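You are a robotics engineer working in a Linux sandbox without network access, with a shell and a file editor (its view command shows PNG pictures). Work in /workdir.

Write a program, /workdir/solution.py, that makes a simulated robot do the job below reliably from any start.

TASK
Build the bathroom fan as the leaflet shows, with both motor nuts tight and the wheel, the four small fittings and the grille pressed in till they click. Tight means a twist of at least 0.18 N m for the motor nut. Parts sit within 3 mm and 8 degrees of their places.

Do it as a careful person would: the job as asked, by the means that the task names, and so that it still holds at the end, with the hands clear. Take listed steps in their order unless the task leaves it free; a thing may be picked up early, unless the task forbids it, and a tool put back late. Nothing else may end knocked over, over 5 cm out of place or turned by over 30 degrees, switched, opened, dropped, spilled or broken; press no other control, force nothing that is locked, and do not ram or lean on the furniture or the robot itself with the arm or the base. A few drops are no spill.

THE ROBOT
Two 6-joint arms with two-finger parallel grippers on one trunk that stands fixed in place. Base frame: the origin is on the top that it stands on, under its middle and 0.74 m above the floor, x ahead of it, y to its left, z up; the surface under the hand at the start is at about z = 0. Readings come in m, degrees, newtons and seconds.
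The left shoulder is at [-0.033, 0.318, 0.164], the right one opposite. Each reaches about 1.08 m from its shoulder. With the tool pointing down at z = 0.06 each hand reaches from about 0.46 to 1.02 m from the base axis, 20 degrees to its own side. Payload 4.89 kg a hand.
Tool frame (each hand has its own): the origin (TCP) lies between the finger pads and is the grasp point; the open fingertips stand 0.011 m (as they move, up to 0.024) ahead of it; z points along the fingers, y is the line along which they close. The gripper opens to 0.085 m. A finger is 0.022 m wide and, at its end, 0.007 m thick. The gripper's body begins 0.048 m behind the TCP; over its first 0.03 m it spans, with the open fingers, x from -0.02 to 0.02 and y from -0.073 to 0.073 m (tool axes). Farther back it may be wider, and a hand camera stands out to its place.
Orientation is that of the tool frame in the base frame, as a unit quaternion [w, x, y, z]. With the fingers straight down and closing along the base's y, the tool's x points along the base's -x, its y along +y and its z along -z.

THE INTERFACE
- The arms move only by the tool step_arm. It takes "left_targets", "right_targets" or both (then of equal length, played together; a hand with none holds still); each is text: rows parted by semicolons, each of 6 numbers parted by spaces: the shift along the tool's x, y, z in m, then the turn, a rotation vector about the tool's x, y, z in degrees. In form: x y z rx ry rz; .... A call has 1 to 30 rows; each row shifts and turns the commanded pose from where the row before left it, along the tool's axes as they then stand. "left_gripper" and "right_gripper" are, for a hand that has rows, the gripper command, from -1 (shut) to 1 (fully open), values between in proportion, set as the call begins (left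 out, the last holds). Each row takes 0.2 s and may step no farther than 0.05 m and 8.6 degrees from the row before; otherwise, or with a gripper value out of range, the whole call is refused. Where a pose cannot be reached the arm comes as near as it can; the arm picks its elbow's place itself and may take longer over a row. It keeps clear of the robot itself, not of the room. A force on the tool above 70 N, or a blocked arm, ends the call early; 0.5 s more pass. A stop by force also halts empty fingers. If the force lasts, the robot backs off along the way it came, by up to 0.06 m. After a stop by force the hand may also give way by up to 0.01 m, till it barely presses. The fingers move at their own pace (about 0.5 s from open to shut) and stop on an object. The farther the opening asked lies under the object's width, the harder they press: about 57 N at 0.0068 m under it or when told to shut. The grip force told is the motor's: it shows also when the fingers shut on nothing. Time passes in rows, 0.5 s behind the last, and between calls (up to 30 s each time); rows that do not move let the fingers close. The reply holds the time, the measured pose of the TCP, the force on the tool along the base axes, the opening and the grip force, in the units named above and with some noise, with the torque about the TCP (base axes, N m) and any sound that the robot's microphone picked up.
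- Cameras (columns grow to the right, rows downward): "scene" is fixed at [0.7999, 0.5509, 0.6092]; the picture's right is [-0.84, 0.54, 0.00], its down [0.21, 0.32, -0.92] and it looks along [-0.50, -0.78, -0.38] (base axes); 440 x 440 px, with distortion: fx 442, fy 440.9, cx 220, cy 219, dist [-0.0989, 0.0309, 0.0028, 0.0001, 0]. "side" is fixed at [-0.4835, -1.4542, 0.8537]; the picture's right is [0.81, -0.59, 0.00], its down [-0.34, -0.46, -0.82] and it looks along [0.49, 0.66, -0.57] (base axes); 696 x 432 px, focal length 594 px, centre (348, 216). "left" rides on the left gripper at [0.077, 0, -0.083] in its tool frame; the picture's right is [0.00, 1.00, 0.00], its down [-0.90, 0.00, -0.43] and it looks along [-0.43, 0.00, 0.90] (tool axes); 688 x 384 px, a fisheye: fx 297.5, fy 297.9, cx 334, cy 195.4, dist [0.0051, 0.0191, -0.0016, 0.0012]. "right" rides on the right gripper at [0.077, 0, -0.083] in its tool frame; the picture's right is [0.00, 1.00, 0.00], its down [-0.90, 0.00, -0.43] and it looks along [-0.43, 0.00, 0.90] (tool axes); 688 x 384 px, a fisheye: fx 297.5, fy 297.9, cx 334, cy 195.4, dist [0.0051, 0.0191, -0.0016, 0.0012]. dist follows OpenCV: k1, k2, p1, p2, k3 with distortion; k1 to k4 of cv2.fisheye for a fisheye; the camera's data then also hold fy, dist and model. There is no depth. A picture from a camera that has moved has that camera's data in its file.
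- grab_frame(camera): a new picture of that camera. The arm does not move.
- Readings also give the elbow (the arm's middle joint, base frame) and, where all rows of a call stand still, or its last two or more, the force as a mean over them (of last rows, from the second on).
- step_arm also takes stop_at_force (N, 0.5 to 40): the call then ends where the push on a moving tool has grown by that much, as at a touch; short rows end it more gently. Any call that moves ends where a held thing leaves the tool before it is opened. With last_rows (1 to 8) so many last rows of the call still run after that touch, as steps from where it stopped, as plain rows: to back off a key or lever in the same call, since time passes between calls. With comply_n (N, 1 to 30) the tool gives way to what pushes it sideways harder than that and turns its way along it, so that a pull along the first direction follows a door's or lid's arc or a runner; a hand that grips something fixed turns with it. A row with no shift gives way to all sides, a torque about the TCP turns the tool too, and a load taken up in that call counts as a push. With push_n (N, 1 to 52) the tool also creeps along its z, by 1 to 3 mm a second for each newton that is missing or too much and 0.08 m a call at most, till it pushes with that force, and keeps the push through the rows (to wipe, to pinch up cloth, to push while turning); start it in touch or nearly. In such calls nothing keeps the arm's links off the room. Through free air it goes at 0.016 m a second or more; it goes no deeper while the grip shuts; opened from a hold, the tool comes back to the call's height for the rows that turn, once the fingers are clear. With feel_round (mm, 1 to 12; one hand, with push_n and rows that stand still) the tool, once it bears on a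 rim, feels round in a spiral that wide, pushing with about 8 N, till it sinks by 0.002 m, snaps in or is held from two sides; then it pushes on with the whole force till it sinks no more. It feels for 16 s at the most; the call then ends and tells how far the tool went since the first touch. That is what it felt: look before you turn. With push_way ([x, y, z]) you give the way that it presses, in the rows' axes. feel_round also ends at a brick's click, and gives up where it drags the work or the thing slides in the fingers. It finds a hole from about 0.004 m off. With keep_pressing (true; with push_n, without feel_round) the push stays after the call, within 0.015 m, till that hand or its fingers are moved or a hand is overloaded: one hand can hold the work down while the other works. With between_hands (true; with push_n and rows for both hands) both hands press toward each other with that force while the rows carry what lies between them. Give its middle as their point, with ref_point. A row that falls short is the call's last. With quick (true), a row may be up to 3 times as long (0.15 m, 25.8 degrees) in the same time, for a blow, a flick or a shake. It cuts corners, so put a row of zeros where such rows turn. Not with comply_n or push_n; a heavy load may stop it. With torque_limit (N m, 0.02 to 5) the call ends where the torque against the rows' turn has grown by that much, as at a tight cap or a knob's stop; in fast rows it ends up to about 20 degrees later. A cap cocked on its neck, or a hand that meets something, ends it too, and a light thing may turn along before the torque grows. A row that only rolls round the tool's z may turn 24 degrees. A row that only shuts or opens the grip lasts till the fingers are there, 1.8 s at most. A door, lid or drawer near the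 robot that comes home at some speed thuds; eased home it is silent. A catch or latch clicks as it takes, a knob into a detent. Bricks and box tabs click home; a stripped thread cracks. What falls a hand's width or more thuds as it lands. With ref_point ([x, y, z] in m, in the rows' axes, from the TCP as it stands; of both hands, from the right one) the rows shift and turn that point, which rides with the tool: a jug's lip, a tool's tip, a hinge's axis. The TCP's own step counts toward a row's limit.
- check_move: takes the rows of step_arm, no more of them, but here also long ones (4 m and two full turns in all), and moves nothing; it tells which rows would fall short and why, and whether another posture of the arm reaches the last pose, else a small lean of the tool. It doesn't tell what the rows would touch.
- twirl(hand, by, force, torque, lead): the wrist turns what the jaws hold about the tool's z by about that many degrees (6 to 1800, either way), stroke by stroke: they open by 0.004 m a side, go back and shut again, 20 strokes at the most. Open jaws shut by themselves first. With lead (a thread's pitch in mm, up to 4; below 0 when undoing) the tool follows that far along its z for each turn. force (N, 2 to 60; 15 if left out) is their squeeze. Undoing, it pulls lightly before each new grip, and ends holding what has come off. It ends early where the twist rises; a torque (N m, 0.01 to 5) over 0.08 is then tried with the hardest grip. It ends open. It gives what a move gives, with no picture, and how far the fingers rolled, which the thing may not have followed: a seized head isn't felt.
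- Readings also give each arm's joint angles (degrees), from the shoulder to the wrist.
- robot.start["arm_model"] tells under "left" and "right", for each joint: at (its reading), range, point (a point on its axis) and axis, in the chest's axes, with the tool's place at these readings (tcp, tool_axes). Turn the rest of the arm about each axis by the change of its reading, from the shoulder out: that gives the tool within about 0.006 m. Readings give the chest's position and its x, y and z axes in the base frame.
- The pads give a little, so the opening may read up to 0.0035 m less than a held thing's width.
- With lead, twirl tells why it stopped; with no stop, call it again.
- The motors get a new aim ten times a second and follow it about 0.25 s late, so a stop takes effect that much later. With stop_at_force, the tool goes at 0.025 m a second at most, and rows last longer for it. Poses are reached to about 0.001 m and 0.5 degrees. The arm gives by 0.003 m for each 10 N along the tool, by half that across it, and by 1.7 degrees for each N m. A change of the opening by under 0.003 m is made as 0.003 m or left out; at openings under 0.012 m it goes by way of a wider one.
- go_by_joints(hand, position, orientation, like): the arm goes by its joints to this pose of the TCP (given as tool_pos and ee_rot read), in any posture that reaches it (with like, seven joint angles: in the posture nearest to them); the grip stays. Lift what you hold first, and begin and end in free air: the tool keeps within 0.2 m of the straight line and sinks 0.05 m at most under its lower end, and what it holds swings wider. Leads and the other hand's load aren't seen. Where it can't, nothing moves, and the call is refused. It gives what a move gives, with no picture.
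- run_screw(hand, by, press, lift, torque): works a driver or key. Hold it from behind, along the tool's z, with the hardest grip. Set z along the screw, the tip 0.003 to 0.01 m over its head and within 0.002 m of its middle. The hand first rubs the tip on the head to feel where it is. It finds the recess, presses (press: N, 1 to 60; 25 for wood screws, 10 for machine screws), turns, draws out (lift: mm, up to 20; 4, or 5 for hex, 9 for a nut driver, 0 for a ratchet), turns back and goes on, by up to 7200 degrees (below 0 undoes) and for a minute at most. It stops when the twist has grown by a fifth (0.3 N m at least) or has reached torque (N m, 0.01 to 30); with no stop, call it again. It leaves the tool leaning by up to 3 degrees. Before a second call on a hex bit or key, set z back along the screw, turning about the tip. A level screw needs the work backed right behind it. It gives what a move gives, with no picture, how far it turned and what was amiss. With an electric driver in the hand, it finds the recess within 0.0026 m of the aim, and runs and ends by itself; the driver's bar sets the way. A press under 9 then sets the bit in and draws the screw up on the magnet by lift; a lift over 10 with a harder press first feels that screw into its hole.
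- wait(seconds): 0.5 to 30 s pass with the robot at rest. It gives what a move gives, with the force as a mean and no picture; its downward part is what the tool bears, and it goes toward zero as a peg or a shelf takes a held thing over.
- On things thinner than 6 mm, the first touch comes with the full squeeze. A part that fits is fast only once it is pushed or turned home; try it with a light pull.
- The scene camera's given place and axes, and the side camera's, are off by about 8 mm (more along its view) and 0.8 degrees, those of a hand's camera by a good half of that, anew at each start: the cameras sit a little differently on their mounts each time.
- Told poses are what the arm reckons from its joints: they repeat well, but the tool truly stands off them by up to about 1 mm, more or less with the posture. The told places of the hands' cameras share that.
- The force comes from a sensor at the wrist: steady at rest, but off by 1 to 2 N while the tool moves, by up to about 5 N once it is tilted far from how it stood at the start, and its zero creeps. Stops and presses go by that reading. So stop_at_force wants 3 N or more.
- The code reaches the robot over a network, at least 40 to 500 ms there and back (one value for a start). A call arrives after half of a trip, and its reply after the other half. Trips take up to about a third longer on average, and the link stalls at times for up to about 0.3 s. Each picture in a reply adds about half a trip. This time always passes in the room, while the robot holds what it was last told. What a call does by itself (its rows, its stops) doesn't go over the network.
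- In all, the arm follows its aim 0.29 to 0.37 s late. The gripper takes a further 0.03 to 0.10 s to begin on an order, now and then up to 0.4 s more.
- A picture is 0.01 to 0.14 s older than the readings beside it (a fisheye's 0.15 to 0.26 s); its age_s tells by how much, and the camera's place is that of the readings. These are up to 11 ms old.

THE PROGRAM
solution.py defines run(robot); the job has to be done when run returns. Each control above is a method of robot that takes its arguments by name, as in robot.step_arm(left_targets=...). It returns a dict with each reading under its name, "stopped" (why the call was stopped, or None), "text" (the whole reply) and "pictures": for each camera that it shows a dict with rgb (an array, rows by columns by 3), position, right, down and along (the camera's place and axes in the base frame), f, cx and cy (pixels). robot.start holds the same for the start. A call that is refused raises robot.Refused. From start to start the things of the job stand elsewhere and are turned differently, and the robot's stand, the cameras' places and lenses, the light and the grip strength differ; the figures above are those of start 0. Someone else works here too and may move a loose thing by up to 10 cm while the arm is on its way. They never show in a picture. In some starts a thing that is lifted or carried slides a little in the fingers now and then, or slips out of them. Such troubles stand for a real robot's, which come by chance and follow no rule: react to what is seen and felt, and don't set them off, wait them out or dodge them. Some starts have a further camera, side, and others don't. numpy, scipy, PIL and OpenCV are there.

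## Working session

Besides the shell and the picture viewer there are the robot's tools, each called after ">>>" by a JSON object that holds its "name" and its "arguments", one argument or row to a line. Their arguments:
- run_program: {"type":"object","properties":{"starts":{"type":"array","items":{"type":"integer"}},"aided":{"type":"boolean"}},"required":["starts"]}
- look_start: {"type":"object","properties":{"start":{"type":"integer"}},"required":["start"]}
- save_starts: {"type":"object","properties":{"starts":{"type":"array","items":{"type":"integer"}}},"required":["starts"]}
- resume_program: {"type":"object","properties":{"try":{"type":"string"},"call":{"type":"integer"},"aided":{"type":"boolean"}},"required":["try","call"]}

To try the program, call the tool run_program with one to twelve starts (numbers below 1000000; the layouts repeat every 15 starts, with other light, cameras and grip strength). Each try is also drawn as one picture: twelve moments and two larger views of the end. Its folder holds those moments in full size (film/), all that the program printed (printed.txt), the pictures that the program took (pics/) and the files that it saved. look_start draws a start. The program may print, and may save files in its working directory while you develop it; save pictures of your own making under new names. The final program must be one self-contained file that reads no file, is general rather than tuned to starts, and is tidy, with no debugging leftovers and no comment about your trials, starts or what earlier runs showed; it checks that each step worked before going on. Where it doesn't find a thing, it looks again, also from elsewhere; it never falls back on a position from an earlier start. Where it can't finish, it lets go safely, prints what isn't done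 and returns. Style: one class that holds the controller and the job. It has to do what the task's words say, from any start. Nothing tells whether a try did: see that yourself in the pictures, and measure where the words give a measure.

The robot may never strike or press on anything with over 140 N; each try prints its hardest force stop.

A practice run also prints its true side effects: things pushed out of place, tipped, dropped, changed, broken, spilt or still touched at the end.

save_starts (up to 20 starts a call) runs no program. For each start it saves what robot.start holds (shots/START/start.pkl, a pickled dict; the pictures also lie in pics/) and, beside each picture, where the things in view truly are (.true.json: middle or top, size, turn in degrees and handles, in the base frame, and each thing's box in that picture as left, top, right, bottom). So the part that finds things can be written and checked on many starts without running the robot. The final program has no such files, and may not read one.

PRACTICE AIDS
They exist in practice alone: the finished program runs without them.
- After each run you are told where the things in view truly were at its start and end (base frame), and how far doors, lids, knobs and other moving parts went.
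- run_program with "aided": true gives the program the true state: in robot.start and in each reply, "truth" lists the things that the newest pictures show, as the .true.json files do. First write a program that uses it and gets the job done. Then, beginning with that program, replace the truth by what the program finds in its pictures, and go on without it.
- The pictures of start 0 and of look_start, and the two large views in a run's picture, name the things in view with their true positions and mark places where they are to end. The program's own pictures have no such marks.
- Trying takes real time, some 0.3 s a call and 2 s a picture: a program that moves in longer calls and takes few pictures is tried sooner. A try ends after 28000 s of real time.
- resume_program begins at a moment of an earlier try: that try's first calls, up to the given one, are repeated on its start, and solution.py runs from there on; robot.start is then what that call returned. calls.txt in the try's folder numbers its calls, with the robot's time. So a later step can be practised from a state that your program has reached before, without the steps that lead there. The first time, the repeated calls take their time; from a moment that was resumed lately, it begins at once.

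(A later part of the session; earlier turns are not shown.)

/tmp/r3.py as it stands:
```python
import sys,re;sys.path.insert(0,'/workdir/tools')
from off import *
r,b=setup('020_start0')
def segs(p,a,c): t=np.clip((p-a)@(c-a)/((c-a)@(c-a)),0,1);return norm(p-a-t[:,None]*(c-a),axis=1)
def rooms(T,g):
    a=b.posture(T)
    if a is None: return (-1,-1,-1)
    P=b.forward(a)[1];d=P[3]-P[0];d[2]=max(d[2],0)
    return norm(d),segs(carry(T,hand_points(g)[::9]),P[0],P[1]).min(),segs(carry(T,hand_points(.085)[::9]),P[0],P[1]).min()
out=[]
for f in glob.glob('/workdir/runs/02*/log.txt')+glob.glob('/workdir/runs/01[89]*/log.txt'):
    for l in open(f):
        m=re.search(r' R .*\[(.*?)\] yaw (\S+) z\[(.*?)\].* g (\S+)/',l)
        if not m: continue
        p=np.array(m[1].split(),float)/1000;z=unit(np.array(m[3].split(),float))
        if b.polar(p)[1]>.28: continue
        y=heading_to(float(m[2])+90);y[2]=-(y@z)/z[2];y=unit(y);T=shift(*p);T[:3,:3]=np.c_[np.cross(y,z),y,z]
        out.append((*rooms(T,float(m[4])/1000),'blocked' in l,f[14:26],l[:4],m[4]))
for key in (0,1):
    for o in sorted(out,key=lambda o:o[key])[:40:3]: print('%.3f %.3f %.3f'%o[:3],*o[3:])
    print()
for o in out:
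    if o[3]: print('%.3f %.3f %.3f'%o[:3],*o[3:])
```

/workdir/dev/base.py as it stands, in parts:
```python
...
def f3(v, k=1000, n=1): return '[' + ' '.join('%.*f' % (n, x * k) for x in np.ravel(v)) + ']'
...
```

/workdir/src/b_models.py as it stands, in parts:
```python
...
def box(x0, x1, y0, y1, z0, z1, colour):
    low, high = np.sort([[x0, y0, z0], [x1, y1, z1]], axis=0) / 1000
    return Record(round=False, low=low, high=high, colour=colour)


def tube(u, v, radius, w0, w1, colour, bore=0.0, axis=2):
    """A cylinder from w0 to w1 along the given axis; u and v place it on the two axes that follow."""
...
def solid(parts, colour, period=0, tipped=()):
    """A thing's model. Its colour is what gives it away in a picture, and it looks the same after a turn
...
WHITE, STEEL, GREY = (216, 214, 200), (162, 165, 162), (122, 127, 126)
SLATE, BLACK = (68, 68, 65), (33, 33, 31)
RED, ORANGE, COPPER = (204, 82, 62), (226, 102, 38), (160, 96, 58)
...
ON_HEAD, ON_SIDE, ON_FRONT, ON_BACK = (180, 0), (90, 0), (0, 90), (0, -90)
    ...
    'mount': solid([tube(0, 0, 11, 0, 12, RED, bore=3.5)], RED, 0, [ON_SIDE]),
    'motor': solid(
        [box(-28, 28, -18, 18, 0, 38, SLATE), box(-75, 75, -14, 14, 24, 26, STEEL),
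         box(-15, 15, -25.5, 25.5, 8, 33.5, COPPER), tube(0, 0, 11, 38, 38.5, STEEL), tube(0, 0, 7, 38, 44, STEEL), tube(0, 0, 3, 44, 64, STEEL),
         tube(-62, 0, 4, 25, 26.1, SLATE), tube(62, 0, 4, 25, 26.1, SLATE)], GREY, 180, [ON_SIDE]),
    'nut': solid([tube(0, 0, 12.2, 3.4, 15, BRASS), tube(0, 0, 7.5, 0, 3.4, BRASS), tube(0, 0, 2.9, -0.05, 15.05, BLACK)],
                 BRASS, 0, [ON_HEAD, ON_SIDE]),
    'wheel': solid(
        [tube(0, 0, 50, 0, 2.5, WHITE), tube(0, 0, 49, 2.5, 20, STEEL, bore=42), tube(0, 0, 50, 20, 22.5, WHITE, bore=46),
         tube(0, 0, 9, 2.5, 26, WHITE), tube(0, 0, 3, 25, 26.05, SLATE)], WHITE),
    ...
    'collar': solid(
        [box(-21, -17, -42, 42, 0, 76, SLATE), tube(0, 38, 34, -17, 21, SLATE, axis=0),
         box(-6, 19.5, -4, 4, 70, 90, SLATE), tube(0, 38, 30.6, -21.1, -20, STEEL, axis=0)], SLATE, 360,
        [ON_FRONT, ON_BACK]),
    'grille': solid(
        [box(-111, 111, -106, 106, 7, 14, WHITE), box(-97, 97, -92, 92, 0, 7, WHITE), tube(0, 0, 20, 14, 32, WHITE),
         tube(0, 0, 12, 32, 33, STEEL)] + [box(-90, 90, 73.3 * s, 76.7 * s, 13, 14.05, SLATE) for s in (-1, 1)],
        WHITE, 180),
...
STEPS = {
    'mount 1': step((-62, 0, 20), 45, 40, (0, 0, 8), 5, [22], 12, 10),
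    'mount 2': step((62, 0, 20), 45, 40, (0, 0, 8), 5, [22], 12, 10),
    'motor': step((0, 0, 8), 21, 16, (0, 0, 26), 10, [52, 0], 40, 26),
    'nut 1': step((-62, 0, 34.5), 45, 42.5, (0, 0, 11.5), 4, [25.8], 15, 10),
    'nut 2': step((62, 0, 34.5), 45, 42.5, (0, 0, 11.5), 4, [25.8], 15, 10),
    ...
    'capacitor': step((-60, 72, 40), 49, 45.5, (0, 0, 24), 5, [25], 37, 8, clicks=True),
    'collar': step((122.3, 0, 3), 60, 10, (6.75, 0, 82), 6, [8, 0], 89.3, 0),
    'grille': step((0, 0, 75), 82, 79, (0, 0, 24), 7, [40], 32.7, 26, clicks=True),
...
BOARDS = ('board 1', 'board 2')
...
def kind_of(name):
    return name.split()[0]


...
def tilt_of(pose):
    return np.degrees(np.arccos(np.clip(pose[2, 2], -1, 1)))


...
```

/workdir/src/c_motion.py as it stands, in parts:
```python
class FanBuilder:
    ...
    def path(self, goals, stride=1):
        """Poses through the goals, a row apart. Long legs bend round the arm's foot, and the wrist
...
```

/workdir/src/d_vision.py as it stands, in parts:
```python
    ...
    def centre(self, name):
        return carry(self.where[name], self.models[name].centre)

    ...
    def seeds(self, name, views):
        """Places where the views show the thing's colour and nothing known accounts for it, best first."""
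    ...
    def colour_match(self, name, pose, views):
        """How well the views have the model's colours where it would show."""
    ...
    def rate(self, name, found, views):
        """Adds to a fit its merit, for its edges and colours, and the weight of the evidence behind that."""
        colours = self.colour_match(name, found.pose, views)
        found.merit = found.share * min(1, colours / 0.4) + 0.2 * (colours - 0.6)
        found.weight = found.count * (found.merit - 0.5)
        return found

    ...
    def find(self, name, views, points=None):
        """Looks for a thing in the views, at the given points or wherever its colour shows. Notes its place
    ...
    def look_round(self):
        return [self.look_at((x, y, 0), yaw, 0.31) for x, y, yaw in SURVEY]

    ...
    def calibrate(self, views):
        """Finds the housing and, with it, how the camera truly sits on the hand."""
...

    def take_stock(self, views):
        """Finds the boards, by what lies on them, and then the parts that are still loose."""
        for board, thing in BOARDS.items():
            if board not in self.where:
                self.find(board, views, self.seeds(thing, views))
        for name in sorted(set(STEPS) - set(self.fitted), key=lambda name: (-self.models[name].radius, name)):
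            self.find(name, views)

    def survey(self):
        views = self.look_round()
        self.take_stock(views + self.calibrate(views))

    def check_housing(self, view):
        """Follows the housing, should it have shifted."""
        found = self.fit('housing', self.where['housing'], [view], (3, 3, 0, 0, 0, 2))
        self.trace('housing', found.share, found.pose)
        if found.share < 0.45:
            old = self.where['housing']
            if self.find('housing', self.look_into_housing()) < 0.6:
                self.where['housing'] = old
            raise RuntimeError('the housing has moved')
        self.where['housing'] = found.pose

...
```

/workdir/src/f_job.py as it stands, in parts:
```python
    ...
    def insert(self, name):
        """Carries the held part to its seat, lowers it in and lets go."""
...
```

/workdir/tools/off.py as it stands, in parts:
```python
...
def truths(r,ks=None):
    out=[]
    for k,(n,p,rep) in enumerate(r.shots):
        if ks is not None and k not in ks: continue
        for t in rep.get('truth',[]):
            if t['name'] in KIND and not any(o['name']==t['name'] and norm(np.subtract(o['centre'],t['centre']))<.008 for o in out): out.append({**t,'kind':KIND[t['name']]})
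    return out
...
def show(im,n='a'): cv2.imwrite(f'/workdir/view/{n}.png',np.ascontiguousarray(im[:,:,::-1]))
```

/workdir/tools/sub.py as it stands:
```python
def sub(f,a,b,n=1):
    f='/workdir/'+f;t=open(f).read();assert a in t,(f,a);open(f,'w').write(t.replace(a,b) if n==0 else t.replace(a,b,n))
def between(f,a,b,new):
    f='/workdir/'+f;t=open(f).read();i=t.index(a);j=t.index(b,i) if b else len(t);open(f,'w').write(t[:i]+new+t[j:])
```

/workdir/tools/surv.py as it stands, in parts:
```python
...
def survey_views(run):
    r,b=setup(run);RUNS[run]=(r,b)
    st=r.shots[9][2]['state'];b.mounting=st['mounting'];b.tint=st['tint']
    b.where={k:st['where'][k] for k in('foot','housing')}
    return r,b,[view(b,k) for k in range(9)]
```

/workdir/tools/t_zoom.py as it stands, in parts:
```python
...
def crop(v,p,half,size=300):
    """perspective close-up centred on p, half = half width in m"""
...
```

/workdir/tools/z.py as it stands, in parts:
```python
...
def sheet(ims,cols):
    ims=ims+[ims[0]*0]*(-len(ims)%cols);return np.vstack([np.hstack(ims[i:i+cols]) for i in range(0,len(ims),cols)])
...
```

```bash
cd /workdir && cat dev/base.py dev/j.py build.py tools/mock.py; ls; ls tools dev; ls -d tries/* 2>/dev/null | tail -30
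```

```text
import pickle, time, traceback, re
def f3(v, k=1000, n=1): return '[' + ' '.join('%.*f' % (n, x * k) for x in np.ravel(v)) + ']'
def fp(T): return 'None' if T is None else f3(T[:3, 3]) + ' yaw %.1f z%s' % (yaw_of(T), f3(T[:3, 2], 1, 2))
KNOWN = re.compile(r'^(time_s|left_|right_|chest|right joints|left joints|truth|stops so far)')
class Spy:
    def __init__(s, robot):
        s.r = robot; s.start = robot.start; s.Refused = robot.Refused; s.n = 0; s.shots = []; s.last = {k: v for k, v in robot.start.items() if k not in ('pictures', 'truth')}; s.truth = robot.start.get('truth'); s.f = open('log.txt', 'w')
    def log(s, *a): print(*a, file=s.f, flush=True)
    def __getattr__(s, name):
        def f(**kw):
            r = getattr(s.r, name)(**kw); s.n += 1
            if r.get('truth'): s.truth = r['truth']
            if name == 'grab_frame':
                s.shots.append((str(s.n), r['pictures'][kw['camera']], {**s.last, **{k: v for k, v in r.items() if k != 'pictures'}}))
                s.log(s.n, 'pic', kw['camera'], list(r) if len(s.shots) == 1 else ''); return r
            if name == 'check_move':
                s.log(s.n, 'check', r['text'][:150]); return r
            s.last = {**s.last, **{k: v for k, v in r.items() if k not in ('pictures', 'truth')}}
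            h = kw.get('hand') or ('left' if 'left_targets' in kw else 'right')
            o = {k: (round(v, 3) if isinstance(v, float) else v) for k, v in kw.items() if not k.endswith('targets') and k != 'hand'}
            w, x, y, z = r[h + '_ee_rot']; T = shift(*r[h + '_tool_pos']); T[:3, :3] = Rotation.from_quat([x, y, z, w]).as_matrix()
            extra = [l.replace("the force on the tool changed by as much as was asked; the commanded pose now lies on the row\x27s line, as far along as the tool got","TOUCH") for l in r['text'].split('\n') if not KNOWN.match(l)]
            s.log(s.n, 't%.0f' % r['time_s'], h[0].upper(), name if name != 'step_arm' else 'x%d' % (kw[h + '_targets'].count(';') + 1), o or '', fp(T), 'F', f3(r[h + '_ft_force'], 1), 'Tz %.2f' % r[h + '_ft_torque'][2],
                  'g %.1f/%.0f' % (r[h + '_finger_gap'] * 1000, r[h + '_grasp_force']), *extra)
            return r
        return f
    def save(s): pickle.dump(s.shots, open('shots.pkl', 'wb'))
def run(robot):
    spy = Spy(robot)
    try: main(spy)
    except Exception:
        spy.log(traceback.format_exc()); print(traceback.format_exc()[-600:])
    finally: spy.save()
KIND={'fan housing':'housing','motor mount':'mount','fan motor':'motor','duct collar':'collar','motor nut':'nut','motor capacitor':'capacitor','blower wheel':'wheel','fan grille':'grille','fan receptacle':'receptacle','cable gland':'gland','humidity sensor':'sensor','fan parts board':'board','fan grille board':'board'}
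def main(r):
    class B(FanBuilder):
        def trace(b,what,value,pose):
            name=b.held.name if what=='load' else what.replace(' seated','').replace(' sought','');extra=''
            if pose is not None and name in b.models:
                m=MODELS[kind_of(name)];c=carry(pose,m.centre);extra=f3(c)+' tilt %.0f yaw %.1f'%(tilt_of(pose),bearing(pose[:3,0]))
                if what=='load': extra+=' slid '+f3(carry(inv(b.tool()),c)-carry(inv(b.held.grip),m.centre))
                T=[t for t in r.truth or [] if KIND.get(t['name'])==kind_of(name)]
                if T: t=min(T,key=lambda t:norm(c-t['centre']));extra+=' | err '+f3(c-t['centre'])+' tilt %s yaw %s'%(t.get('tilt'),t['yaw'])
            r.log('   >>',what,'%.4g'%value,extra)
        def snapshot(b):
            v=FanBuilder.snapshot(b);r.shots[-1][2]['state']=dict(eye=b.eye,mounting=b.mounting,tint=b.tint,where=dict(b.where),fitted=list(b.fitted),held=b.held and dict(vars(b.held)));return v
        def survey(b):
            FanBuilder.survey(b)
            for n in b.models:
                if n in b.where: b.trace(n,0,b.where[n])
                else: r.log('   >> MISSING',n);print('missing',n)
        def install(b,name):
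            r.log('=====',name,'cpu %.0f'%time.process_time());r.save()
            return FanBuilder.install(b,name) and name!=globals().get('UNTIL')
    S=globals().get('STATE')
    if S:
        r.start={**{k:v for k,v in S.items() if k!='state'},**r.start};r.last={**r.start,**r.last};r.last.pop('pictures',0);r.last.pop('truth',0)
    if S: r.start['pictures']={'right':dict(position=[0,0,0],right=[1,0,0],down=[0,1,0],along=[0,0,1])}
    b=B(r)
    if S:
        st=S['state'];b.eye=st['eye'];b.mounting=st['mounting'];b.tint=st['tint'];b.where=st['where'];b.held=st['held'] and Record(**st['held'])
        for n in st['fitted']+globals().get('DONE',[]):
            b.where.pop(n,0);b.fitted.append(n);b.models['housing']=solid(b.models['housing'].parts+[moved(p,STEPS[n].seat[:3,3]) for p in b.models[n].parts],GREY,360)
        if 'experiment' in globals(): return experiment(b,r)
        for n in globals().get('ONLY',STEPS):
            if n not in b.fitted and not b.install(n): break
        print('fitted:',b.fitted)
    elif 'ORDER' in globals():
        b.park_left_hand();b.survey()
        for n in ORDER:
            if not b.install(n) and b.held: b.set_down()
        print('not fitted:',[n for n in STEPS if n not in b.fitted])
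    else: b.build()
import sys,glob,pickle,base64,re,types
s=''.join(open(f).read() for f in sorted(glob.glob('/workdir/src/*.py')))
if len(sys.argv)>1:
    s+='\n\n'+open('/workdir/dev/base.py').read()
    for a in sys.argv[1:]:
        if a[0]=='@':
            run,n=a[1:].split(':');rep=[x[2] for x in pickle.load(open(glob.glob(f'/workdir/runs/{run}*/shots.pkl')[0],'rb')) if int(x[0])<=int(n) and 'state' in x[2]][-1]
            rep={k:v for k,v in rep.items() if k in('state','arm_model','chest position')}
            s+='\n\nSTATE=pickle.loads(__import__("base64").b64decode(%r))\n'%base64.b64encode(pickle.dumps(rep))
        else: s+='\n\n'+(open(f'/workdir/dev/{a}.py').read() if '=' not in a else a+'\n')
open('/workdir/solution.py','w').write(s)
compile(s,'solution.py','exec')
"""crude offline robot: python3 tools/mock.py LAYOUT [seed for troubles]; runs solution.py (dev build) in /tmp/mockN"""
import sys,os,json,glob,pickle,numpy as np
exec(compile(open('/workdir/solution.py').read(),'/workdir/solution.py','exec'),globals())
K={'fan housing':'housing','motor mount':'mount','fan motor':'motor','duct collar':'collar','motor nut':'nut','motor capacitor':'capacitor','blower wheel':'wheel','fan grille':'grille','fan receptacle':'receptacle','cable gland':'gland','humidity sensor':'sensor','fan parts board':'board','fan grille board':'board'}
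import time as _t;time=Record(sleep=lambda s:0,process_time=_t.process_time)
class Mock:
    class Refused(Exception): pass
    def __init__(s,n,seed):
        s.start=pickle.load(open(f'/workdir/shots/{n}/start.pkl','rb'));s.b=FanBuilder(s);s.T=s.b.tool();s.g=.085;s.f=0;s.held=None;s.t=0;s.things=[];s.rng=np.random.default_rng(seed);s.trouble=seed>0
        s.pic=s.start['pictures']['right'];C=shift(*s.pic['position']);C[:3,:3]=np.transpose([s.pic[a] for a in('right','down','along')]);s.cam=inv(s.T)@C
        for f in glob.glob(f'/workdir/shots/{n}/pics/*.true.json'):
            d=json.load(open(f));d=d['things'] if isinstance(d,dict) else d
            for t in d:
                if t['name'] in K and not any(o.name==t['name'] and norm(np.subtract(o.c,t['centre']))<.008 for o in s.things):
                    m=MODELS[K[t['name']]];yaw=0 if (t.get('tilt',0)>45 and not m.period) else t['yaw']
                    s.things.append(Record(name=t['name'],c=t['centre'],kind=K[t['name']],m=m,seat=None,P=shift(*t['centre'])@turn(z=yaw)@turn(x=t.get('tilt',0))@shift(*-m.centre)))
        if sum(t.kind=='board' for t in s.things)<2: s.things.append(Record(name='fan grille board',kind='board',m=MODELS['board'],seat=None,P=shift(.35,-.3)@turn(z=-90)))
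        s.H=[t for t in s.things if t.kind=='housing'][0]
    def reply(s,stopped=None,heard=None):
        q=Rotation.from_matrix(s.T[:3,:3]).as_quat();a=s.b.posture(s.T);s.a=np.insert(a,2,0) if a is not None else s.a;s.t+=1
        d=dict(time_s=s.t,right_tool_pos=s.T[:3,3].tolist(),right_ee_rot=[q[3],*q[:3]],right_finger_gap=s.g,right_grasp_force=s.f,right_ft_force=[0,0,0],right_ft_torque=[0,0,getattr(s,'tz',0)],stopped=stopped,text=stopped or '',heard=heard)
        d['right_joint angles']=s.a.tolist();return {**{k:v for k,v in s.start.items() if k.startswith('left')},**d}
    def check_move(s,**k): return {'text':''}
    def seat_of(s,t,P,within):
        for n,j in STEPS.items():
            if kind_of(n)==t.kind and norm((s.H.P@j.seat)[:2,3]-P[:2,3])<within and P[2,2]>.98: return j
    def floor(s,t,P):
        c=carry(P,t.m.centre);r=render([(o.m,o.P) for o in s.things if o is not t],c,np.array([[0,0,-1.]]));return max(0,c[2]-r.depth[0])
    def blocked(s,T,way):
        if s.held:
            t=s.held;P=T@t.rel
            if way[2]>.5: return False
            if t.kind=='collar' and way[2]>-.5: return (inv(s.H.P)@P)[0,3]<.1215
            j=s.seat_of(t,P,.0015)
            if j: return way[2]<-.5 and P[2,3]<j.seat[2,3]+.001*j.clicks+.0065*(t.kind=='nut')
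            j=s.seat_of(t,P,.01)
            return P[2,3]<j.seat[2,3]+j.travel if j else way[2]<-.5 and carry(P,t.m.corners)[:,2].min()<s.floor(t,P)
        p=carry(T,hand_points(s.g));p=p[p[:,2]<p[:,2].min()+.004]
        return p[:,2].min()<0 or any(distances(t.m,carry(inv(t.P),p)).min()<0 for t in s.things if norm(t.P[:3,3]-T[:3,3])<.25)
    def drop(s):
        t,s.held,s.f=s.held,None,0;j=s.seat_of(t,t.P,.0015)
        if j: t.P[2,3]=min(t.P[2,3],j.seat[2,3]+.0065) if t.kind=='nut' else j.seat[2,3]+.001*j.clicks;t.seat=j
        else: t.P=at_rest(t.m,t.P,s.floor(t,t.P))
    def twirl(s,**k):
        if s.held: z=s.held.P[2,3];t=s.held;s.drop();s.T=raised(s.T,t.P[2,3]-z)
        s.g=.034;return s.reply('the twist at the wrist rose to the torque asked for')
    def wait(s,**k): return s.reply()
    def step_arm(s,right_targets=None,right_gripper=None,stop_at_force=None,push_n=None,feel_round=None,torque_limit=None,**k):
        if right_targets is None: return s.reply()
        R=[list(map(float,r.split())) for r in right_targets.split(';')];assert len(R)<=30
        if right_gripper is not None:
            g=(right_gripper+1)/2*.085
            if s.held and g>s.g: s.drop()
            if not s.held and g<s.g:
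                tip=carry(s.T,[0,0,fingertip(s.g)-.003])
                for t in s.things:
                    line=tip+np.outer(np.arange(-s.g/2,s.g/2,.0002),s.T[:3,1]);line=np.vstack([line+d*s.T[:3,0] for d in (-.006,0,.006)]);ins=np.flatnonzero((distances(t.m,carry(inv(t.P),line)).min(0)<0).reshape(3,-1).any(0))
                    if t.kind not in('housing','board') and len(ins) and np.ptp(ins)*.0002>g:
                        g=np.ptp(ins)*.0002;s.held=t;s.f=50;t.P=shift(*(s.T[:3,1]*(s.g/2-(ins[0]+ins[-1])*.0001)))@t.P;t.rel=inv(s.T)@t.P;s.cmd=(right_gripper+1)/2*.085
            if not(s.held and g<s.g and s.held is not None and 'ins' not in dir()): s.g=g
        if push_n:
            if s.held and feel_round:
                j=s.seat_of(s.held,s.held.P,.004)
                if j: s.T=shift(*((s.H.P@j.seat)[:3,3]-s.held.P[:3,3]+[0,0,.001*j.clicks+.0065*(s.held.kind=='nut')]))@s.T;s.held.P=s.T@s.held.rel
            elif not s.held and push_n>30:
                for t in s.things:
                    if t.seat and t.seat.clicks and norm(t.P[:2,3]-s.T[:2,3])<.01 and t.P[2,3]>t.seat.seat[2,3]+1e-4: t.P[2,3]-=.001;s.T=raised(s.T,-.001);return s.reply(None,'snap')
            return s.reply()
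        s.tz=0
        if s.held and s.held.kind=='nut' and not any(R[0][:5]) and R[0][5]>0:
            j=s.seat_of(s.held,s.held.P,.003);room=(s.held.P[2,3]-j.seat[2,3])*360000;a=sum(r[5] for r in R);b=min(a,max(room,0)) if torque_limit else a
            s.T=raised(s.T@turn(z=b),-b/360000);s.held.P=s.T@s.held.rel;s.tz=max(0,b-room)*.012;return s.reply('torque' if b<a else None)
        for r in R:
            assert norm(r[:3])<=.05 and norm(r[3:])<=(8.6 if any(r[:5]) else 24),r
            n=int(norm(r[:3])/.0005)+1 if stop_at_force else 1;T0=s.T
            for i in range(1,n+1):
                T=T0@shift(*np.multiply(r[:3],i/n))@turn(*np.multiply(r[3:],i/n))
                if stop_at_force and s.blocked(T,unit(T[:3,3]-T0[:3,3])): return s.reply('the force on the tool changed by as much as was asked')
                s.T=T
                if s.held: s.held.P=T@s.held.rel
            if s.trouble and s.held and s.rng.random()<.008:
                t=s.held;print('MOCK slip',t.kind,t.P[:3,3].round(3));t.P=shift(*s.rng.normal(0,.01,2))@t.P@shift(*t.m.centre)@t.m.rests[s.rng.integers(len(t.m.rests))]@shift(*-t.m.centre);s.drop();s.g=s.cmd;return s.reply('a held thing left the tool')
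        return s.reply()
    def grab_frame(s,camera):
        C=s.T@s.cam;p=dict(s.pic,position=C[:3,3].tolist(),right=C[:3,0].tolist(),down=C[:3,1].tolist(),along=C[:3,2].tolist())
        v=Record(pose=C@shift(.002,-.003,.002)@turn(.3,-.4,.2),centre=np.array([p['cx'],p['cy']]),focal=np.array([p['f'],p['fy']]),lens=np.r_[p['dist'][::-1],1])
        r=render([(t.m,t.P) for t in s.things],v.pose[:3,3],sight(v,np.mgrid[0:384,0:688][::-1].reshape(2,-1).T))
        p['rgb']=np.clip(cv2.GaussianBlur((r.colour*r.light[:,None]).reshape(384,688,3),(0,0),.8)+s.rng.normal(0,2,(384,688,3)),0,255).astype(np.uint8)
        return {'pictures':{'right':p},'text':'','stopped':None,'truth':[dict(name=t.name,centre=carry(t.P,t.m.centre).round(4).tolist(),yaw=round(bearing(t.P[:3,0])),tilt=round(tilt_of(t.P))) for t in s.things]}
n=int(sys.argv[1]);os.makedirs(f'/workdir/runs/mock{n}',exist_ok=True);os.chdir(f'/workdir/runs/mock{n}')
run(Mock(n,int(sys.argv[2]) if len(sys.argv)>2 else 0))
build.py
dev
pics
runs
shots
solution.py
src
start0
tools
view
dev:
base.py
d1.py
e1.py
j.py
m1.py
m2.py
m3.py
m4.py
m5.py
mlib.py
r1.py
r2.py
r3.py

tools:
cam.py
core0.py
lg.sh
lib0.py
m_cal.py
m_grip.py
m_house.py
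m_parts.py
m_parts2.py
m_rail.py
mock.py
off.py
ov.py
sec.sh
shape.py
slides.py
stats.py
sub.py
surv.py
t_board.py
t_cal.py
t_col.py
t_find.py
t_misc.py
t_ortho.py
t_plan.py
t_sheet.py
t_zoom.py
truth_table.py
z.py
zo.py
```

```bash
cd /workdir && cat dev/r3.py; cat tools/sub.py tools/lg.sh tools/sec.sh tools/surv.py tools/stats.py; ls runs; ls runs/021*; cat /tmp/s4.py
```

```text
def main(r):
    b=FanBuilder(r);b.park_left_hand();b.go(hanging((.38,-.55,.25),-30));rng=np.random.default_rng(1);out=[]
    while len(out)<420:
        be=rng.uniform(-100,100);lean=rng.choice([0,5,10,15,20,30,45,60]);yaw=be+(rng.uniform(-180,180) if lean<25 else 180+rng.uniform(-70,70));z=rng.uniform(.02,.2)
        T0=hanging((0,0,z),yaw,lean);w=carry(T0,[0,0,-WRIST_LENGTH])
        P=[shift(*(b.arm.foot+rad*heading_to(be)[:2]-w[:2]))@T0 for rad in np.arange(.32,.175,-.005)]
        if b.posture(P[0]) is None or abs(b.posture(P[0])[5])>160: continue
        t=r.r.check_move(right_targets=rows(b.aim,P))['text'];m=re.search(r'row (\d+)',t)
        k=int(m[1])-1 if m and 'short' in t else len(P)
        out.append(dict(be=be,lean=lean,yaw=yaw,z=z,k=k,P=P[max(k-1,0)],t=t))
    pickle.dump(out,open('reach.pkl','wb'))
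def sub(f,a,b,n=1):
    f='/workdir/'+f;t=open(f).read();assert a in t,(f,a);open(f,'w').write(t.replace(a,b) if n==0 else t.replace(a,b,n))
def between(f,a,b,new):
    f='/workdir/'+f;t=open(f).read();i=t.index(a);j=t.index(b,i) if b else len(t);open(f,'w').write(t[:i]+new+t[j:])
#!/bin/bash
# usage: lg.sh run [from] [to] [width]
d=$(ls -d /workdir/runs/$1* | head -1)
grep -v " pic \| check " $d/log.txt | sed "s/z\[[-0. 1]* -1.00\]//; s/'right_gripper'/G/; s/'//g; s/stopped in row \([0-9]*\) (right hand)/STOP\1/" | sed -n "${2:-1},${3:-\$}p" | cut -c1-${4:-200}
#!/bin/bash
# usage: sec.sh run pattern from to [width]
n=$(/workdir/tools/lg.sh $1 | grep -n -m1 -- "$2" | cut -d: -f1); /workdir/tools/lg.sh $1 $((n+$3)) $((n+$4)) ${5:-170} | sed 's/stop_at_force/S/; s/torque_limit/TL/; s/the torque against.*/TORQUE/; s/, push_way: [^]]*]//; s/ R x/ x/'
"""survey views of a stored run, with the program's own calibration"""
import sys;sys.path.insert(0,'/workdir/tools')
from z import *
def survey_views(run):
    r,b=setup(run);RUNS[run]=(r,b)
    st=r.shots[9][2]['state'];b.mounting=st['mounting'];b.tint=st['tint']
    b.where={k:st['where'][k] for k in('foot','housing')}
    return r,b,[view(b,k) for k in range(9)]
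"""per-part vision numbers from the logs: python3 tools/stats.py RUNPREFIX"""
import sys,glob,re,collections,numpy as np
D=collections.defaultdict(list)
for f in sorted(glob.glob(f'/workdir/runs/{sys.argv[1]}*/log.txt')):
    cur=None
    for l in open(f):
        if l.startswith('====='): cur=l.split()[1]
        m=re.match(r'   >> ([a-z 12]+?) ([-0-9.e]+) \[.*err \[(.*?)\]',l)
        if m and cur:
            w=m[1];w='look' if w.split()[0]==cur and len(w.split())==1+(cur in('mount','nut')) else w.split()[-1]
            D[(cur,w)].append([float(m[2]),*map(float,m[3].split())])
for k,v in sorted(D.items()):
    v=np.array(v);e=np.hypot(v[:,1],v[:,2])
    if k[1]!='sought': print('%-10s %-8s n%3d share min %.2f med %.2f | xy med %.1f max %.1f | z med %.1f max %.1f'%(*k,len(v),v[:,0].min(),np.median(v[:,0]),np.median(e),e.max(),np.median(v[:,3]),abs(v[:,3]).max()))
002_start0
003_start0
004_start0
005_start0
006_start0
007_start0
008_start0
009_start0
010_start0
011_start0
012_start0
013_start0
014_start0
015_start0
016_start1
016_start2
016_start3
016_start4
016_start5
016_start6
016_start7
016_start8
017_start0
017_start2
017_start7
017_start9
018_start0
018_start12
018_start2
018_start4
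018_start7
018_start9
019_start0
019_start12
019_start2
019_start4
020_start0
020_start12
020_start2
020_start4
020_start7
020_start9
021_start0
mock4
mock7
calls.txt
film
film.png
log.txt
pics
printed.txt
reach.pkl
shots.pkl
solution.py
import sys;sys.path.insert(0,'/tmp')
from s2 import *
k=sys.argv[1];steps=(1,.5,.25)
if k=='motor':
    I=items(k,64,.21,16);half=.06
    def make(hx,hy,h,cx,cy,c0,c1,r1,z1,r2,z2,px,py,pz): return solid([box(-hx,hx,-hy,hy,0,h,SLATE),box(-px,px,-py,py,pz-2,pz,STEEL),box(-cx,cx,-cy,cy,c0,c1,COPPER),tube(0,0,r1,h,z1,STEEL),tube(0,0,r2,z1,z2,STEEL),tube(0,0,3,z2,64,STEEL),tube(-62,0,4,pz-1,pz+.1,SLATE),tube(62,0,4,pz-1,pz+.1,SLATE)],GREY,180)
    p=dict(hx=28,hy=18,h=40,cx=15,cy=25.5,c0=8,c1=33.5,r1=11,z1=42,r2=7,z2=46,px=75,py=14,pz=26)
if k=='collar':
    I=items(k,90,.24,16);half=.06
    def make(x0,x1,hy,h,r,zc,xe,bore,f0,f1,r2): return solid([box(x0,x1,-hy,hy,0,h,SLATE),tube(0,zc,r,x1,xe,SLATE,bore=bore,axis=0),box(f0,f1,-4,4,70,90,SLATE),tube(0,zc,r2,x0-.1,x0+1,STEEL,axis=0)],SLATE,360)
    p=dict(x0=-21,x1=-17,hy=42,h=76,r=34,zc=38,xe=21,bore=32,f0=-6,f1=19.5,r2=30.6)
if k=='wheel':
    I=items(k,26,.21,16);half=.06
    def make(r,h,b1,b2,rh,hh,t): return solid([tube(0,0,r,0,2.5,WHITE),tube(0,0,r-1,2.5,h-t,STEEL,bore=b1),tube(0,0,r,h-t,h,WHITE,bore=b2),tube(0,0,rh,2.5,hh,WHITE),tube(0,0,3,hh-1,hh+.05,SLATE)],WHITE)
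    p=dict(r=50,h=22.5,b1=42,b2=46,rh=9,hh=26,t=2.5)
if k=='grille':
    I=items(k,33,.22,16);half=.13
    def make(hx,hy,h,z0,r,kh,r2,sx,sy,w): return solid([box(-hx,hx,-hy,hy,z0,h,WHITE),box(-97,97,-92,92,0,z0,WHITE),tube(0,0,r,h,kh,WHITE),tube(0,0,r2,kh,kh+.3,STEEL)]+[box(-sx,sx,(sy-w)*s,(sy+w)*s,h-1,h+.05,SLATE) for s in(-1,1)],WHITE,180)
    p=dict(hx=111,hy=106,h=14,z0=7,r=20,kh=32.7,r2=12,sx=90,sy=75,w=1.7)
p=optimise(k,make,p,I,steps=steps)
print(k,'xy',np.median([norm(carry(it.fit,make(**p).centre)[:2]-it.t['centre'][:2]) for it in I]))
showfit(k,make(**p),I[::3][:4],half,340,4);os.rename('/workdir/view/a.png',f'/workdir/view/{k}.png')
```

```bash
cd /workdir && cat > /tmp/e1.py <<'EOF'
import sys;sys.path.insert(0,'/workdir/tools')
from sub import *
f='src/b_models.py'
between(f,"    'motor': solid(","    'nut': solid(","""    'motor': solid(
        [box(-28, 28, -18, 18, 0, 39.8, SLATE), box(-75, 75, -14, 14, 24.5, 26.5, STEEL),
         box(-14, 14, -25.5, 25.5, 8, 35, COPPER), tube(0, 0, 10.5, 39.8, 42.5, STEEL), tube(0, 0, 6.75, 42.5, 46, STEEL),
         tube(0, 0, 3, 46, 64, STEEL), tube(-62, 0, 4, 25, 26.6, SLATE), tube(62, 0, 4, 25, 26.6, SLATE)],
        GREY, 180, [ON_SIDE]),
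""")
sub(f,"""        [tube(0, 0, 50, 0, 2.5, WHITE), tube(0, 0, 49, 2.5, 20, STEEL, bore=42), tube(0, 0, 50, 20, 22.5, WHITE, bore=46),""",
"""        [tube(0, 0, 50.4, 0, 2.5, WHITE), tube(0, 0, 49.4, 2.5, 21, STEEL, bore=42.3), tube(0, 0, 50.4, 21, 22, WHITE, bore=46),""")
sub(f,"""[box(-21, -17, -42, 42, 0, 76, SLATE), tube(0, 38, 34, -17, 21, SLATE, axis=0),
         box(-6, 19.5, -4, 4, 70, 90, SLATE), tube(0, 38, 30.6, -21.1, -20, STEEL, axis=0)]""",
"""[box(-21, -17, -42, 42, 0, 76, SLATE), tube(0, 37.5, 34, -17, 21, SLATE, axis=0),
         box(-4, 19, -4, 4, 70, 90, SLATE), tube(0, 37.5, 30.6, -21.1, -20, STEEL, axis=0)]""")
sub(f,"(6.75, 0, 82)","(7.5, 0, 82)")
sub(f,"box(-111, 111, -106, 106, 7, 14, WHITE), box(-97, 97, -92, 92, 0, 7, WHITE), tube(0, 0, 20, 14, 32, WHITE),\n         tube(0, 0, 12, 32, 33, STEEL)]","box(-111, 111, -106, 106, 7.5, 14, WHITE), box(-97, 97, -92, 92, 0, 7.5, WHITE), tube(0, 0, 20, 14, 32.7, WHITE),\n         tube(0, 0, 12, 32, 33, STEEL)]")
f='src/d_vision.py'
between(f,"    def take_stock(self, views):","    def check_housing(",'''    def take_stock(self, views):
        """Finds the boards, by what lies on them, and then the parts that are still loose."""
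        for board in BOARDS:
            if board not in self.where:
                self.find(board, views, self.seeds('grille', views)[:3] + self.seeds('motor', views)[:3])
        for name in sorted(set(STEPS) - set(self.fitted), key=lambda name: (-self.models[name].radius, name)):
            self.find(name, views)

    def survey(self):
        views = self.look_round()
        self.take_stock(views + self.calibrate(views))

''')
sub(f,"""        colours = self.colour_match(name, found.pose, views)
""","""        colours = 0.6 if name in BOARDS else self.colour_match(name, found.pose, views)
""")
EOF
python3 /tmp/e1.py; python3 build.py j; cat tools/z.py tools/off.py | head -80
```

```text
"""close-ups: python3 tools/z.py KIND half size cols RUN:shot ... (or RUN for the nearest ones)"""
import sys;sys.path.insert(0,'/workdir/tools')
from t_zoom import *
RUNS={}
def load(run,n):
    if run not in RUNS: RUNS[run]=setup(run)
    r,b=RUNS[run];k=r.index(n);st=r.shots[k][2].get('state')
    last=[s[2]['state'] for s in r.shots if 'state' in s[2]][-1]
    b.mounting=last['mounting'];b.tint=last['tint'];b.held=None;b.where=dict(st['where']);b.models['housing']=MODELS['housing']
    for name in st['fitted']:
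        b.models['housing']=solid(b.models['housing'].parts+[moved(p,STEPS[name].seat[:3,3]) for p in b.models[name].parts],GREY,360)
    return b,view(b,k),r.shots[k][2]
def near(run,kind,dmax=.2):
    if run not in RUNS: RUNS[run]=setup(run)
    r,b=RUNS[run];out=[]
    for n,p,rep in r.shots:
        for t in rep.get('truth',[]):
            d=norm(np.subtract(t['centre'],p['position']))
            if KIND.get(t['name'])==kind and d<dmax: out.append((n,d,t))
    return out
def label(im,s): cv2.putText(im,s,(3,12),0,.42,(0,0,0),3);cv2.putText(im,s,(3,12),0,.42,(255,255,255),1);return im
def sheet(ims,cols):
    ims=ims+[ims[0]*0]*(-len(ims)%cols);return np.vstack([np.hstack(ims[i:i+cols]) for i in range(0,len(ims),cols)])
if __name__=='__main__':
    kind,half,size,cols=sys.argv[1],float(sys.argv[2])/1000,int(sys.argv[3]),int(sys.argv[4]);ims=[]
    for a in sys.argv[5:]:
        run,_,ns=a.partition(':')
        c=near(run,kind,.5 if ns else .17)
        if ns: c=[min([x for x in c if x[0]==n],key=lambda x:x[1]) for n in ns.split(",") if any(x[0]==n for x in c)]
        else: print(run,[(n,round(float(d),2)) for n,d,t in c]);continue
        for n,d,t in c:
            b,v,rep=load(run,n);ims.append(label(crop(v,np.array(t['centre']),half,size)[0],f"{n} d{d*1000:.0f} t{t.get('tilt',0):.0f} y{t['yaw']:.0f}"))
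    if ims: show(sheet(ims,cols))
"""offline harness: replays stored pictures through the program's vision"""
import sys,glob,pickle,time,numpy as np,cv2
import os
if os.path.exists("/workdir/view/a.png"): os.remove("/workdir/view/a.png")
src=''.join(open(f).read() for f in sorted(glob.glob('/workdir/src/*.py')))
exec(compile(src,'sol','exec'),globals())
time=Record(sleep=lambda s:0,time=time.time)
def f3(v,k=1000,n=1): return '['+' '.join('%.*f'%(n,x*k) for x in np.ravel(v))+']'
class Fake:
    def __init__(s,run):
        s.shots=[x for x in pickle.load(open(glob.glob(f'/workdir/runs/{run}*/shots.pkl')[0],'rb'))]
        s.start={**s.shots[0][2],'pictures':{'right':s.shots[0][1]}}; s.k=0
    def grab_frame(s,camera):
        n,p,r=s.shots[s.k]; return {**r,'pictures':{'right':p}}
    def index(s,n): return [x[0] for x in s.shots].index(str(n))
def setup(run):
    r=Fake(run);return r,FanBuilder(r)
def view(b,k):
    b.robot.k=k;return b.snapshot()
KIND={'fan housing':'housing','motor mount':'mount','fan motor':'motor','duct collar':'collar','motor nut':'nut','motor capacitor':'capacitor','blower wheel':'wheel','fan grille':'grille','fan receptacle':'receptacle','cable gland':'gland','humidity sensor':'sensor','fan parts board':'board','fan grille board':'board'}
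def truths(r,ks=None):
    out=[]
    for k,(n,p,rep) in enumerate(r.shots):
        if ks is not None and k not in ks: continue
        for t in rep.get('truth',[]):
            if t['name'] in KIND and not any(o['name']==t['name'] and norm(np.subtract(o['centre'],t['centre']))<.008 for o in out): out.append({**t,'kind':KIND[t['name']]})
    return out
def tpose(t):
    m=MODELS[t['kind']];return shift(*t['centre'])@turn(z=t['yaw'])@shift(*-m.centre)
def overlay(b,v,names=None,z=2,mask=True):
    im=cv2.resize(np.clip(255*(v.image/255)**.8,0,255).astype(np.uint8),None,fx=z,fy=z,interpolation=cv2.INTER_CUBIC)
    if mask: im[cv2.morphologyEx(cv2.resize(v.clear,None,fx=z,fy=z,interpolation=0),cv2.MORPH_GRADIENT,np.ones((2,2)))>0]=(0,255,255)
    for n in names or b.where:
        e=expected_edges(v,b.models[n],b.where[n],b.scene(n))
        if len(e.points)==0: continue
        o,w=match_edges(v,e,2)
        for u,oo,ww in zip(e.pixels,o,w): cv2.circle(im,tuple((((u+.5)*z-.5)*8).round().astype(int).tolist()),8,(0,255,0) if abs(oo)<1.1 and ww>.15 else (255,0,255),-1,cv2.LINE_AA,3)
    return im
def show(im,n='a'): cv2.imwrite(f'/workdir/view/{n}.png',np.ascontiguousarray(im[:,:,::-1]))
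```

```bash
cd /workdir && cat > tools/t_survey.py <<'EOF'
"""regression of take_stock on stored surveys: python3 tools/t_survey.py RUN..."""
import sys;sys.path.insert(0,'/workdir/tools')
from surv import *
for run in sys.argv[1:]:
    r,b,V=survey_views(run);t0=time.time();T=truths(r,range(9));M={}
    of=b.find
    def find(name,views,points=None):
        M[name]=of(name,views,points);return M[name]
    b.find=find;b.take_stock(V);s=''
    for n in (*BOARDS,*STEPS):
        if n not in b.where: s+=f' [{n} MISSING {M[n]:.2f}]';continue
        c=b.centre(n);tt=[t for t in T if t['kind']==kind_of(n)]
        if not tt: s+=f' [{n} no truth]';continue
        t=min(tt,key=lambda t:norm(c-t['centre']));e=norm(c-t['centre'])*1000
        bad=e>4 or abs(tilt_of(b.where[n])-t.get('tilt',0))>8
        s+=f' [{n} {M[n]:.2f} e{e:.0f} tilt{tilt_of(b.where[n]):.0f}/{t.get("tilt",0):.0f}]' if bad else f' {n[:3]}{M[n]:.2f}'
    print(run,'%.0fs'%(time.time()-t0),s,flush=True)
EOF
export OMP_NUM_THREADS=1; (python3 tools/t_survey.py 020_start0 020_start2 020_start4 &  python3 tools/t_survey.py 020_start7 020_start9 020_start12; wait)
```

```text
020_start7 21s  boa0.89 boa0.96 mou0.99 mou0.99 mot0.86 nut0.78 nut0.96 whe0.90 gla0.86 rec0.99 sen0.83 cap0.81 col0.88 gri0.82
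020_start9 24s  boa0.91 boa0.90 mou0.85 mou0.91 mot0.80 nut0.82 nut0.89 whe0.87 gla0.90 rec0.88 sen0.89 cap0.86 col0.81 gri0.79
020_start12 22s  boa0.91 boa0.83 mou1.00 mou0.93 mot0.91 nut0.88 [nut 2 MISSING 0.43] whe0.85 gla0.89 rec0.93 sen0.95 cap0.80 col0.89 gri0.99Traceback (most recent call last):
  File "/workdir/tools/t_survey.py", line 3, in <module>
    from surv import *
  File "/workdir/tools/surv.py", line 3, in <module>
    from z import *
  File "/workdir/tools/z.py", line 3, in <module>
    from t_zoom import *
  File "/workdir/tools/t_zoom.py", line 2, in <module>
    from off import *
  File "/workdir/tools/off.py", line 4, in <module>
    if os.path.exists("/workdir/view/a.png"): os.remove("/workdir/view/a.png")
                                              ~~~~~~~~~^^^^^^^^^^^^^^^^^^^^^^^
FileNotFoundError: [Errno 2] No such file or directory: '/workdir/view/a.png'
```

```bash
cd /workdir && sed -i 's|^if os.path.exists("/workdir/view/a.png"): os.remove("/workdir/view/a.png")|os.system("rm -f /workdir/view/a.png")|' tools/off.py && export OMP_NUM_THREADS=1; (python3 tools/t_survey.py 020_start0 020_start2 020_start4 &  python3 tools/t_survey.py 019_start0 019_start12 018_start7; wait)
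```

```text
019_start0 20s  boa0.86 boa0.97 mou0.97 mou0.98 mot0.87 nut0.89 nut0.95 whe0.91 gla0.92 rec0.95 sen0.89 cap0.85 col0.86 gri0.84
020_start0 22s  boa0.91 boa0.97 mou1.02 mou1.02 mot0.90 nut0.95 nut0.90 whe0.89 gla0.95 rec0.95 sen0.94 cap0.88 col0.87 gri1.00
020_start2 25s  boa0.75 boa0.88 mou0.89 mou0.68 mot0.77 nut0.87 nut0.74 whe0.82 gla0.70 rec0.89 [sensor 0.77 e3 tilt180/0] cap0.72 col0.90 gri0.84
019_start12 53s  boa0.86 [board 2 MISSING 0.42] mou0.90 mou0.89 [motor 0.70 e6 tilt0/0] nut0.88 [nut 2 MISSING 0.42] [wheel 0.67 e9 tilt0/0] gla0.85 [receptacle 0.76 e7 tilt90/90] [sensor 0.65 e6 tilt90/90] [capacitor 0.68 e7 tilt90/90] [collar 0.75 e9 tilt0/0] gri0.95
020_start4 45s  boa0.83 boa0.82 mou0.83 mou0.85 mot0.77 nut0.88 nut0.74 whe0.83 gla0.76 rec0.78 sen0.67 cap0.83 col0.88 gri0.75
018_start7 65s  boa0.71 [board 2 0.86 e4 tilt0/0] [mount 1 0.73 e5 tilt0/0] [mount 2 0.71 e5 tilt0/0] mot0.63 nut0.90 [nut 2 0.64 e4 tilt90/30] whe0.73 gla0.66 rec0.83 sen0.66 cap0.69 col0.81 gri0.63
```

```bash
cd /workdir && cat > /tmp/n2.py <<'EOF'
import sys;sys.path.insert(0,'/workdir/tools')
from surv import *
r,b,V=survey_views('020_start12');T=truths(r,range(9));b.take_stock(V)
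for t in T:
    if t['kind'] in('nut','mount'):print(t['kind'],t['centre'],t.get('tilt'))
print([f3(p) for p in b.seeds('nut 2',V)][:8]);print(f3(b.centre('nut 1')))
t=max([t for t in T if t['kind']=='nut'],key=lambda t:norm(t['centre']-b.centre('nut 1')))
ims=[crop(v,np.array(t['centre']),.05,260)[0] for v in V[2:6]]
show(sheet(ims,4))
EOF
python3 /tmp/n2.py
```

```text
mount [0.138, -0.256, 0.006] 0
mount [0.132, -0.133, 0.006] 0
nut [0.073, -0.255, 0.008] 0
nut [0.233, -0.39, 0.014] 0
['[79.6 -252.7 22.6]', '[359.0 -976.5 38.5]', '[346.9 -1005.7 38.5]']
[73.6 -253.9 7.6]
```

View /workdir/view/a.png

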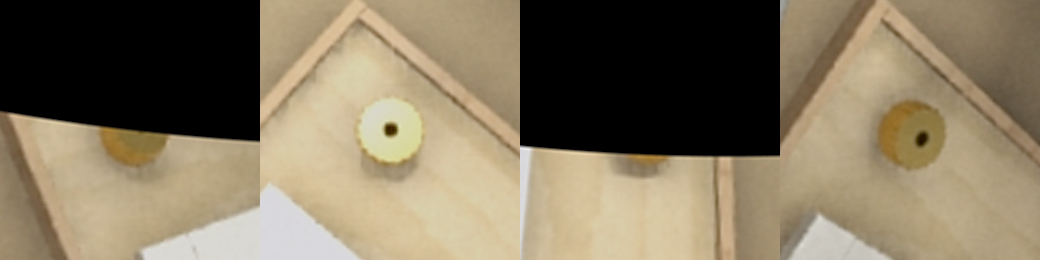

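```bash
cd /workdir; grep -n "BOARDS" src/*.py; cat tools/t_zoom.py
```

```text
src/b_models.py:114:BOARDS = ('board 1', 'board 2')
src/c_motion.py:13:        self.models = {name: MODELS[kind_of(name)] for name in ('foot', 'housing', *BOARDS, *STEPS)}
src/d_vision.py:166:        colours = 0.6 if name in BOARDS else self.colour_match(name, found.pose, views)
src/d_vision.py:188:            rival = other != name and (name in BOARDS) == (other in BOARDS)
src/d_vision.py:253:        for board in BOARDS:
import sys;sys.path.insert(0,'/workdir/tools')
from off import *
def crop(v,p,half,size=300):
    """perspective close-up centred on p, half = half width in m"""
    o=v.pose[:3,3];z=unit(p-o);x=unit(np.cross(v.pose[:3,1],z));y=np.cross(z,x)
    g=(np.mgrid[0:size,0:size][::-1].transpose(1,2,0)+.5)/size*2-1
    px=project(v,p+half*(g[...,:1]*x+g[...,1:]*y)).astype(np.float32)
    im=np.clip(255*(np.maximum(cv2.remap(v.image,px[...,0],px[...,1],cv2.INTER_CUBIC),0)/255)**.7,0,255).astype(np.uint8)
    def to(P):
        d=P-o;d=d/(d@z)[:,None]*norm(p-o);return (np.c_[d@x,d@y]/half+1)/2*size-.5
    return im,to
def crop_over(b,v,name,pose,p=None,half=.03,size=300,both=True):
    m=b.models[name];im,to=crop(v,carry(pose,m.centre) if p is None else p,half,size);raw=im.copy()
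    e=expected_edges(v,m,pose,b.scene(name))
    if len(e.points):
        o,w=match_edges(v,e,2)
        for u,oo,ww in zip(to(e.points),o,w): cv2.circle(im,tuple((u*8).round().astype(int).tolist()),10,(0,255,0) if abs(oo)<1.1 and ww>.15 else (255,0,255),-1,cv2.LINE_AA,3)
    return np.hstack([raw,im]) if both else im
if __name__=='__main__':
    rowsl=[]
    for s,k in ((4,5),(6,7),(2,8)):
        r,b=setup(f'016_start{s}');b.mounting,P=pickle.load(open(f'view/cal_{s}.pkl','rb'));v=view(b,k)
        rowsl.append(np.hstack([crop_over(b,v,'housing',P,carry(P,np.array(p)/1000),.035,300,False) for p in ((60,-70,35),(-60,-70,35),(60,70,35),(-60,70,35),(62,0,30))]))
    show(np.vstack(rowsl))
```

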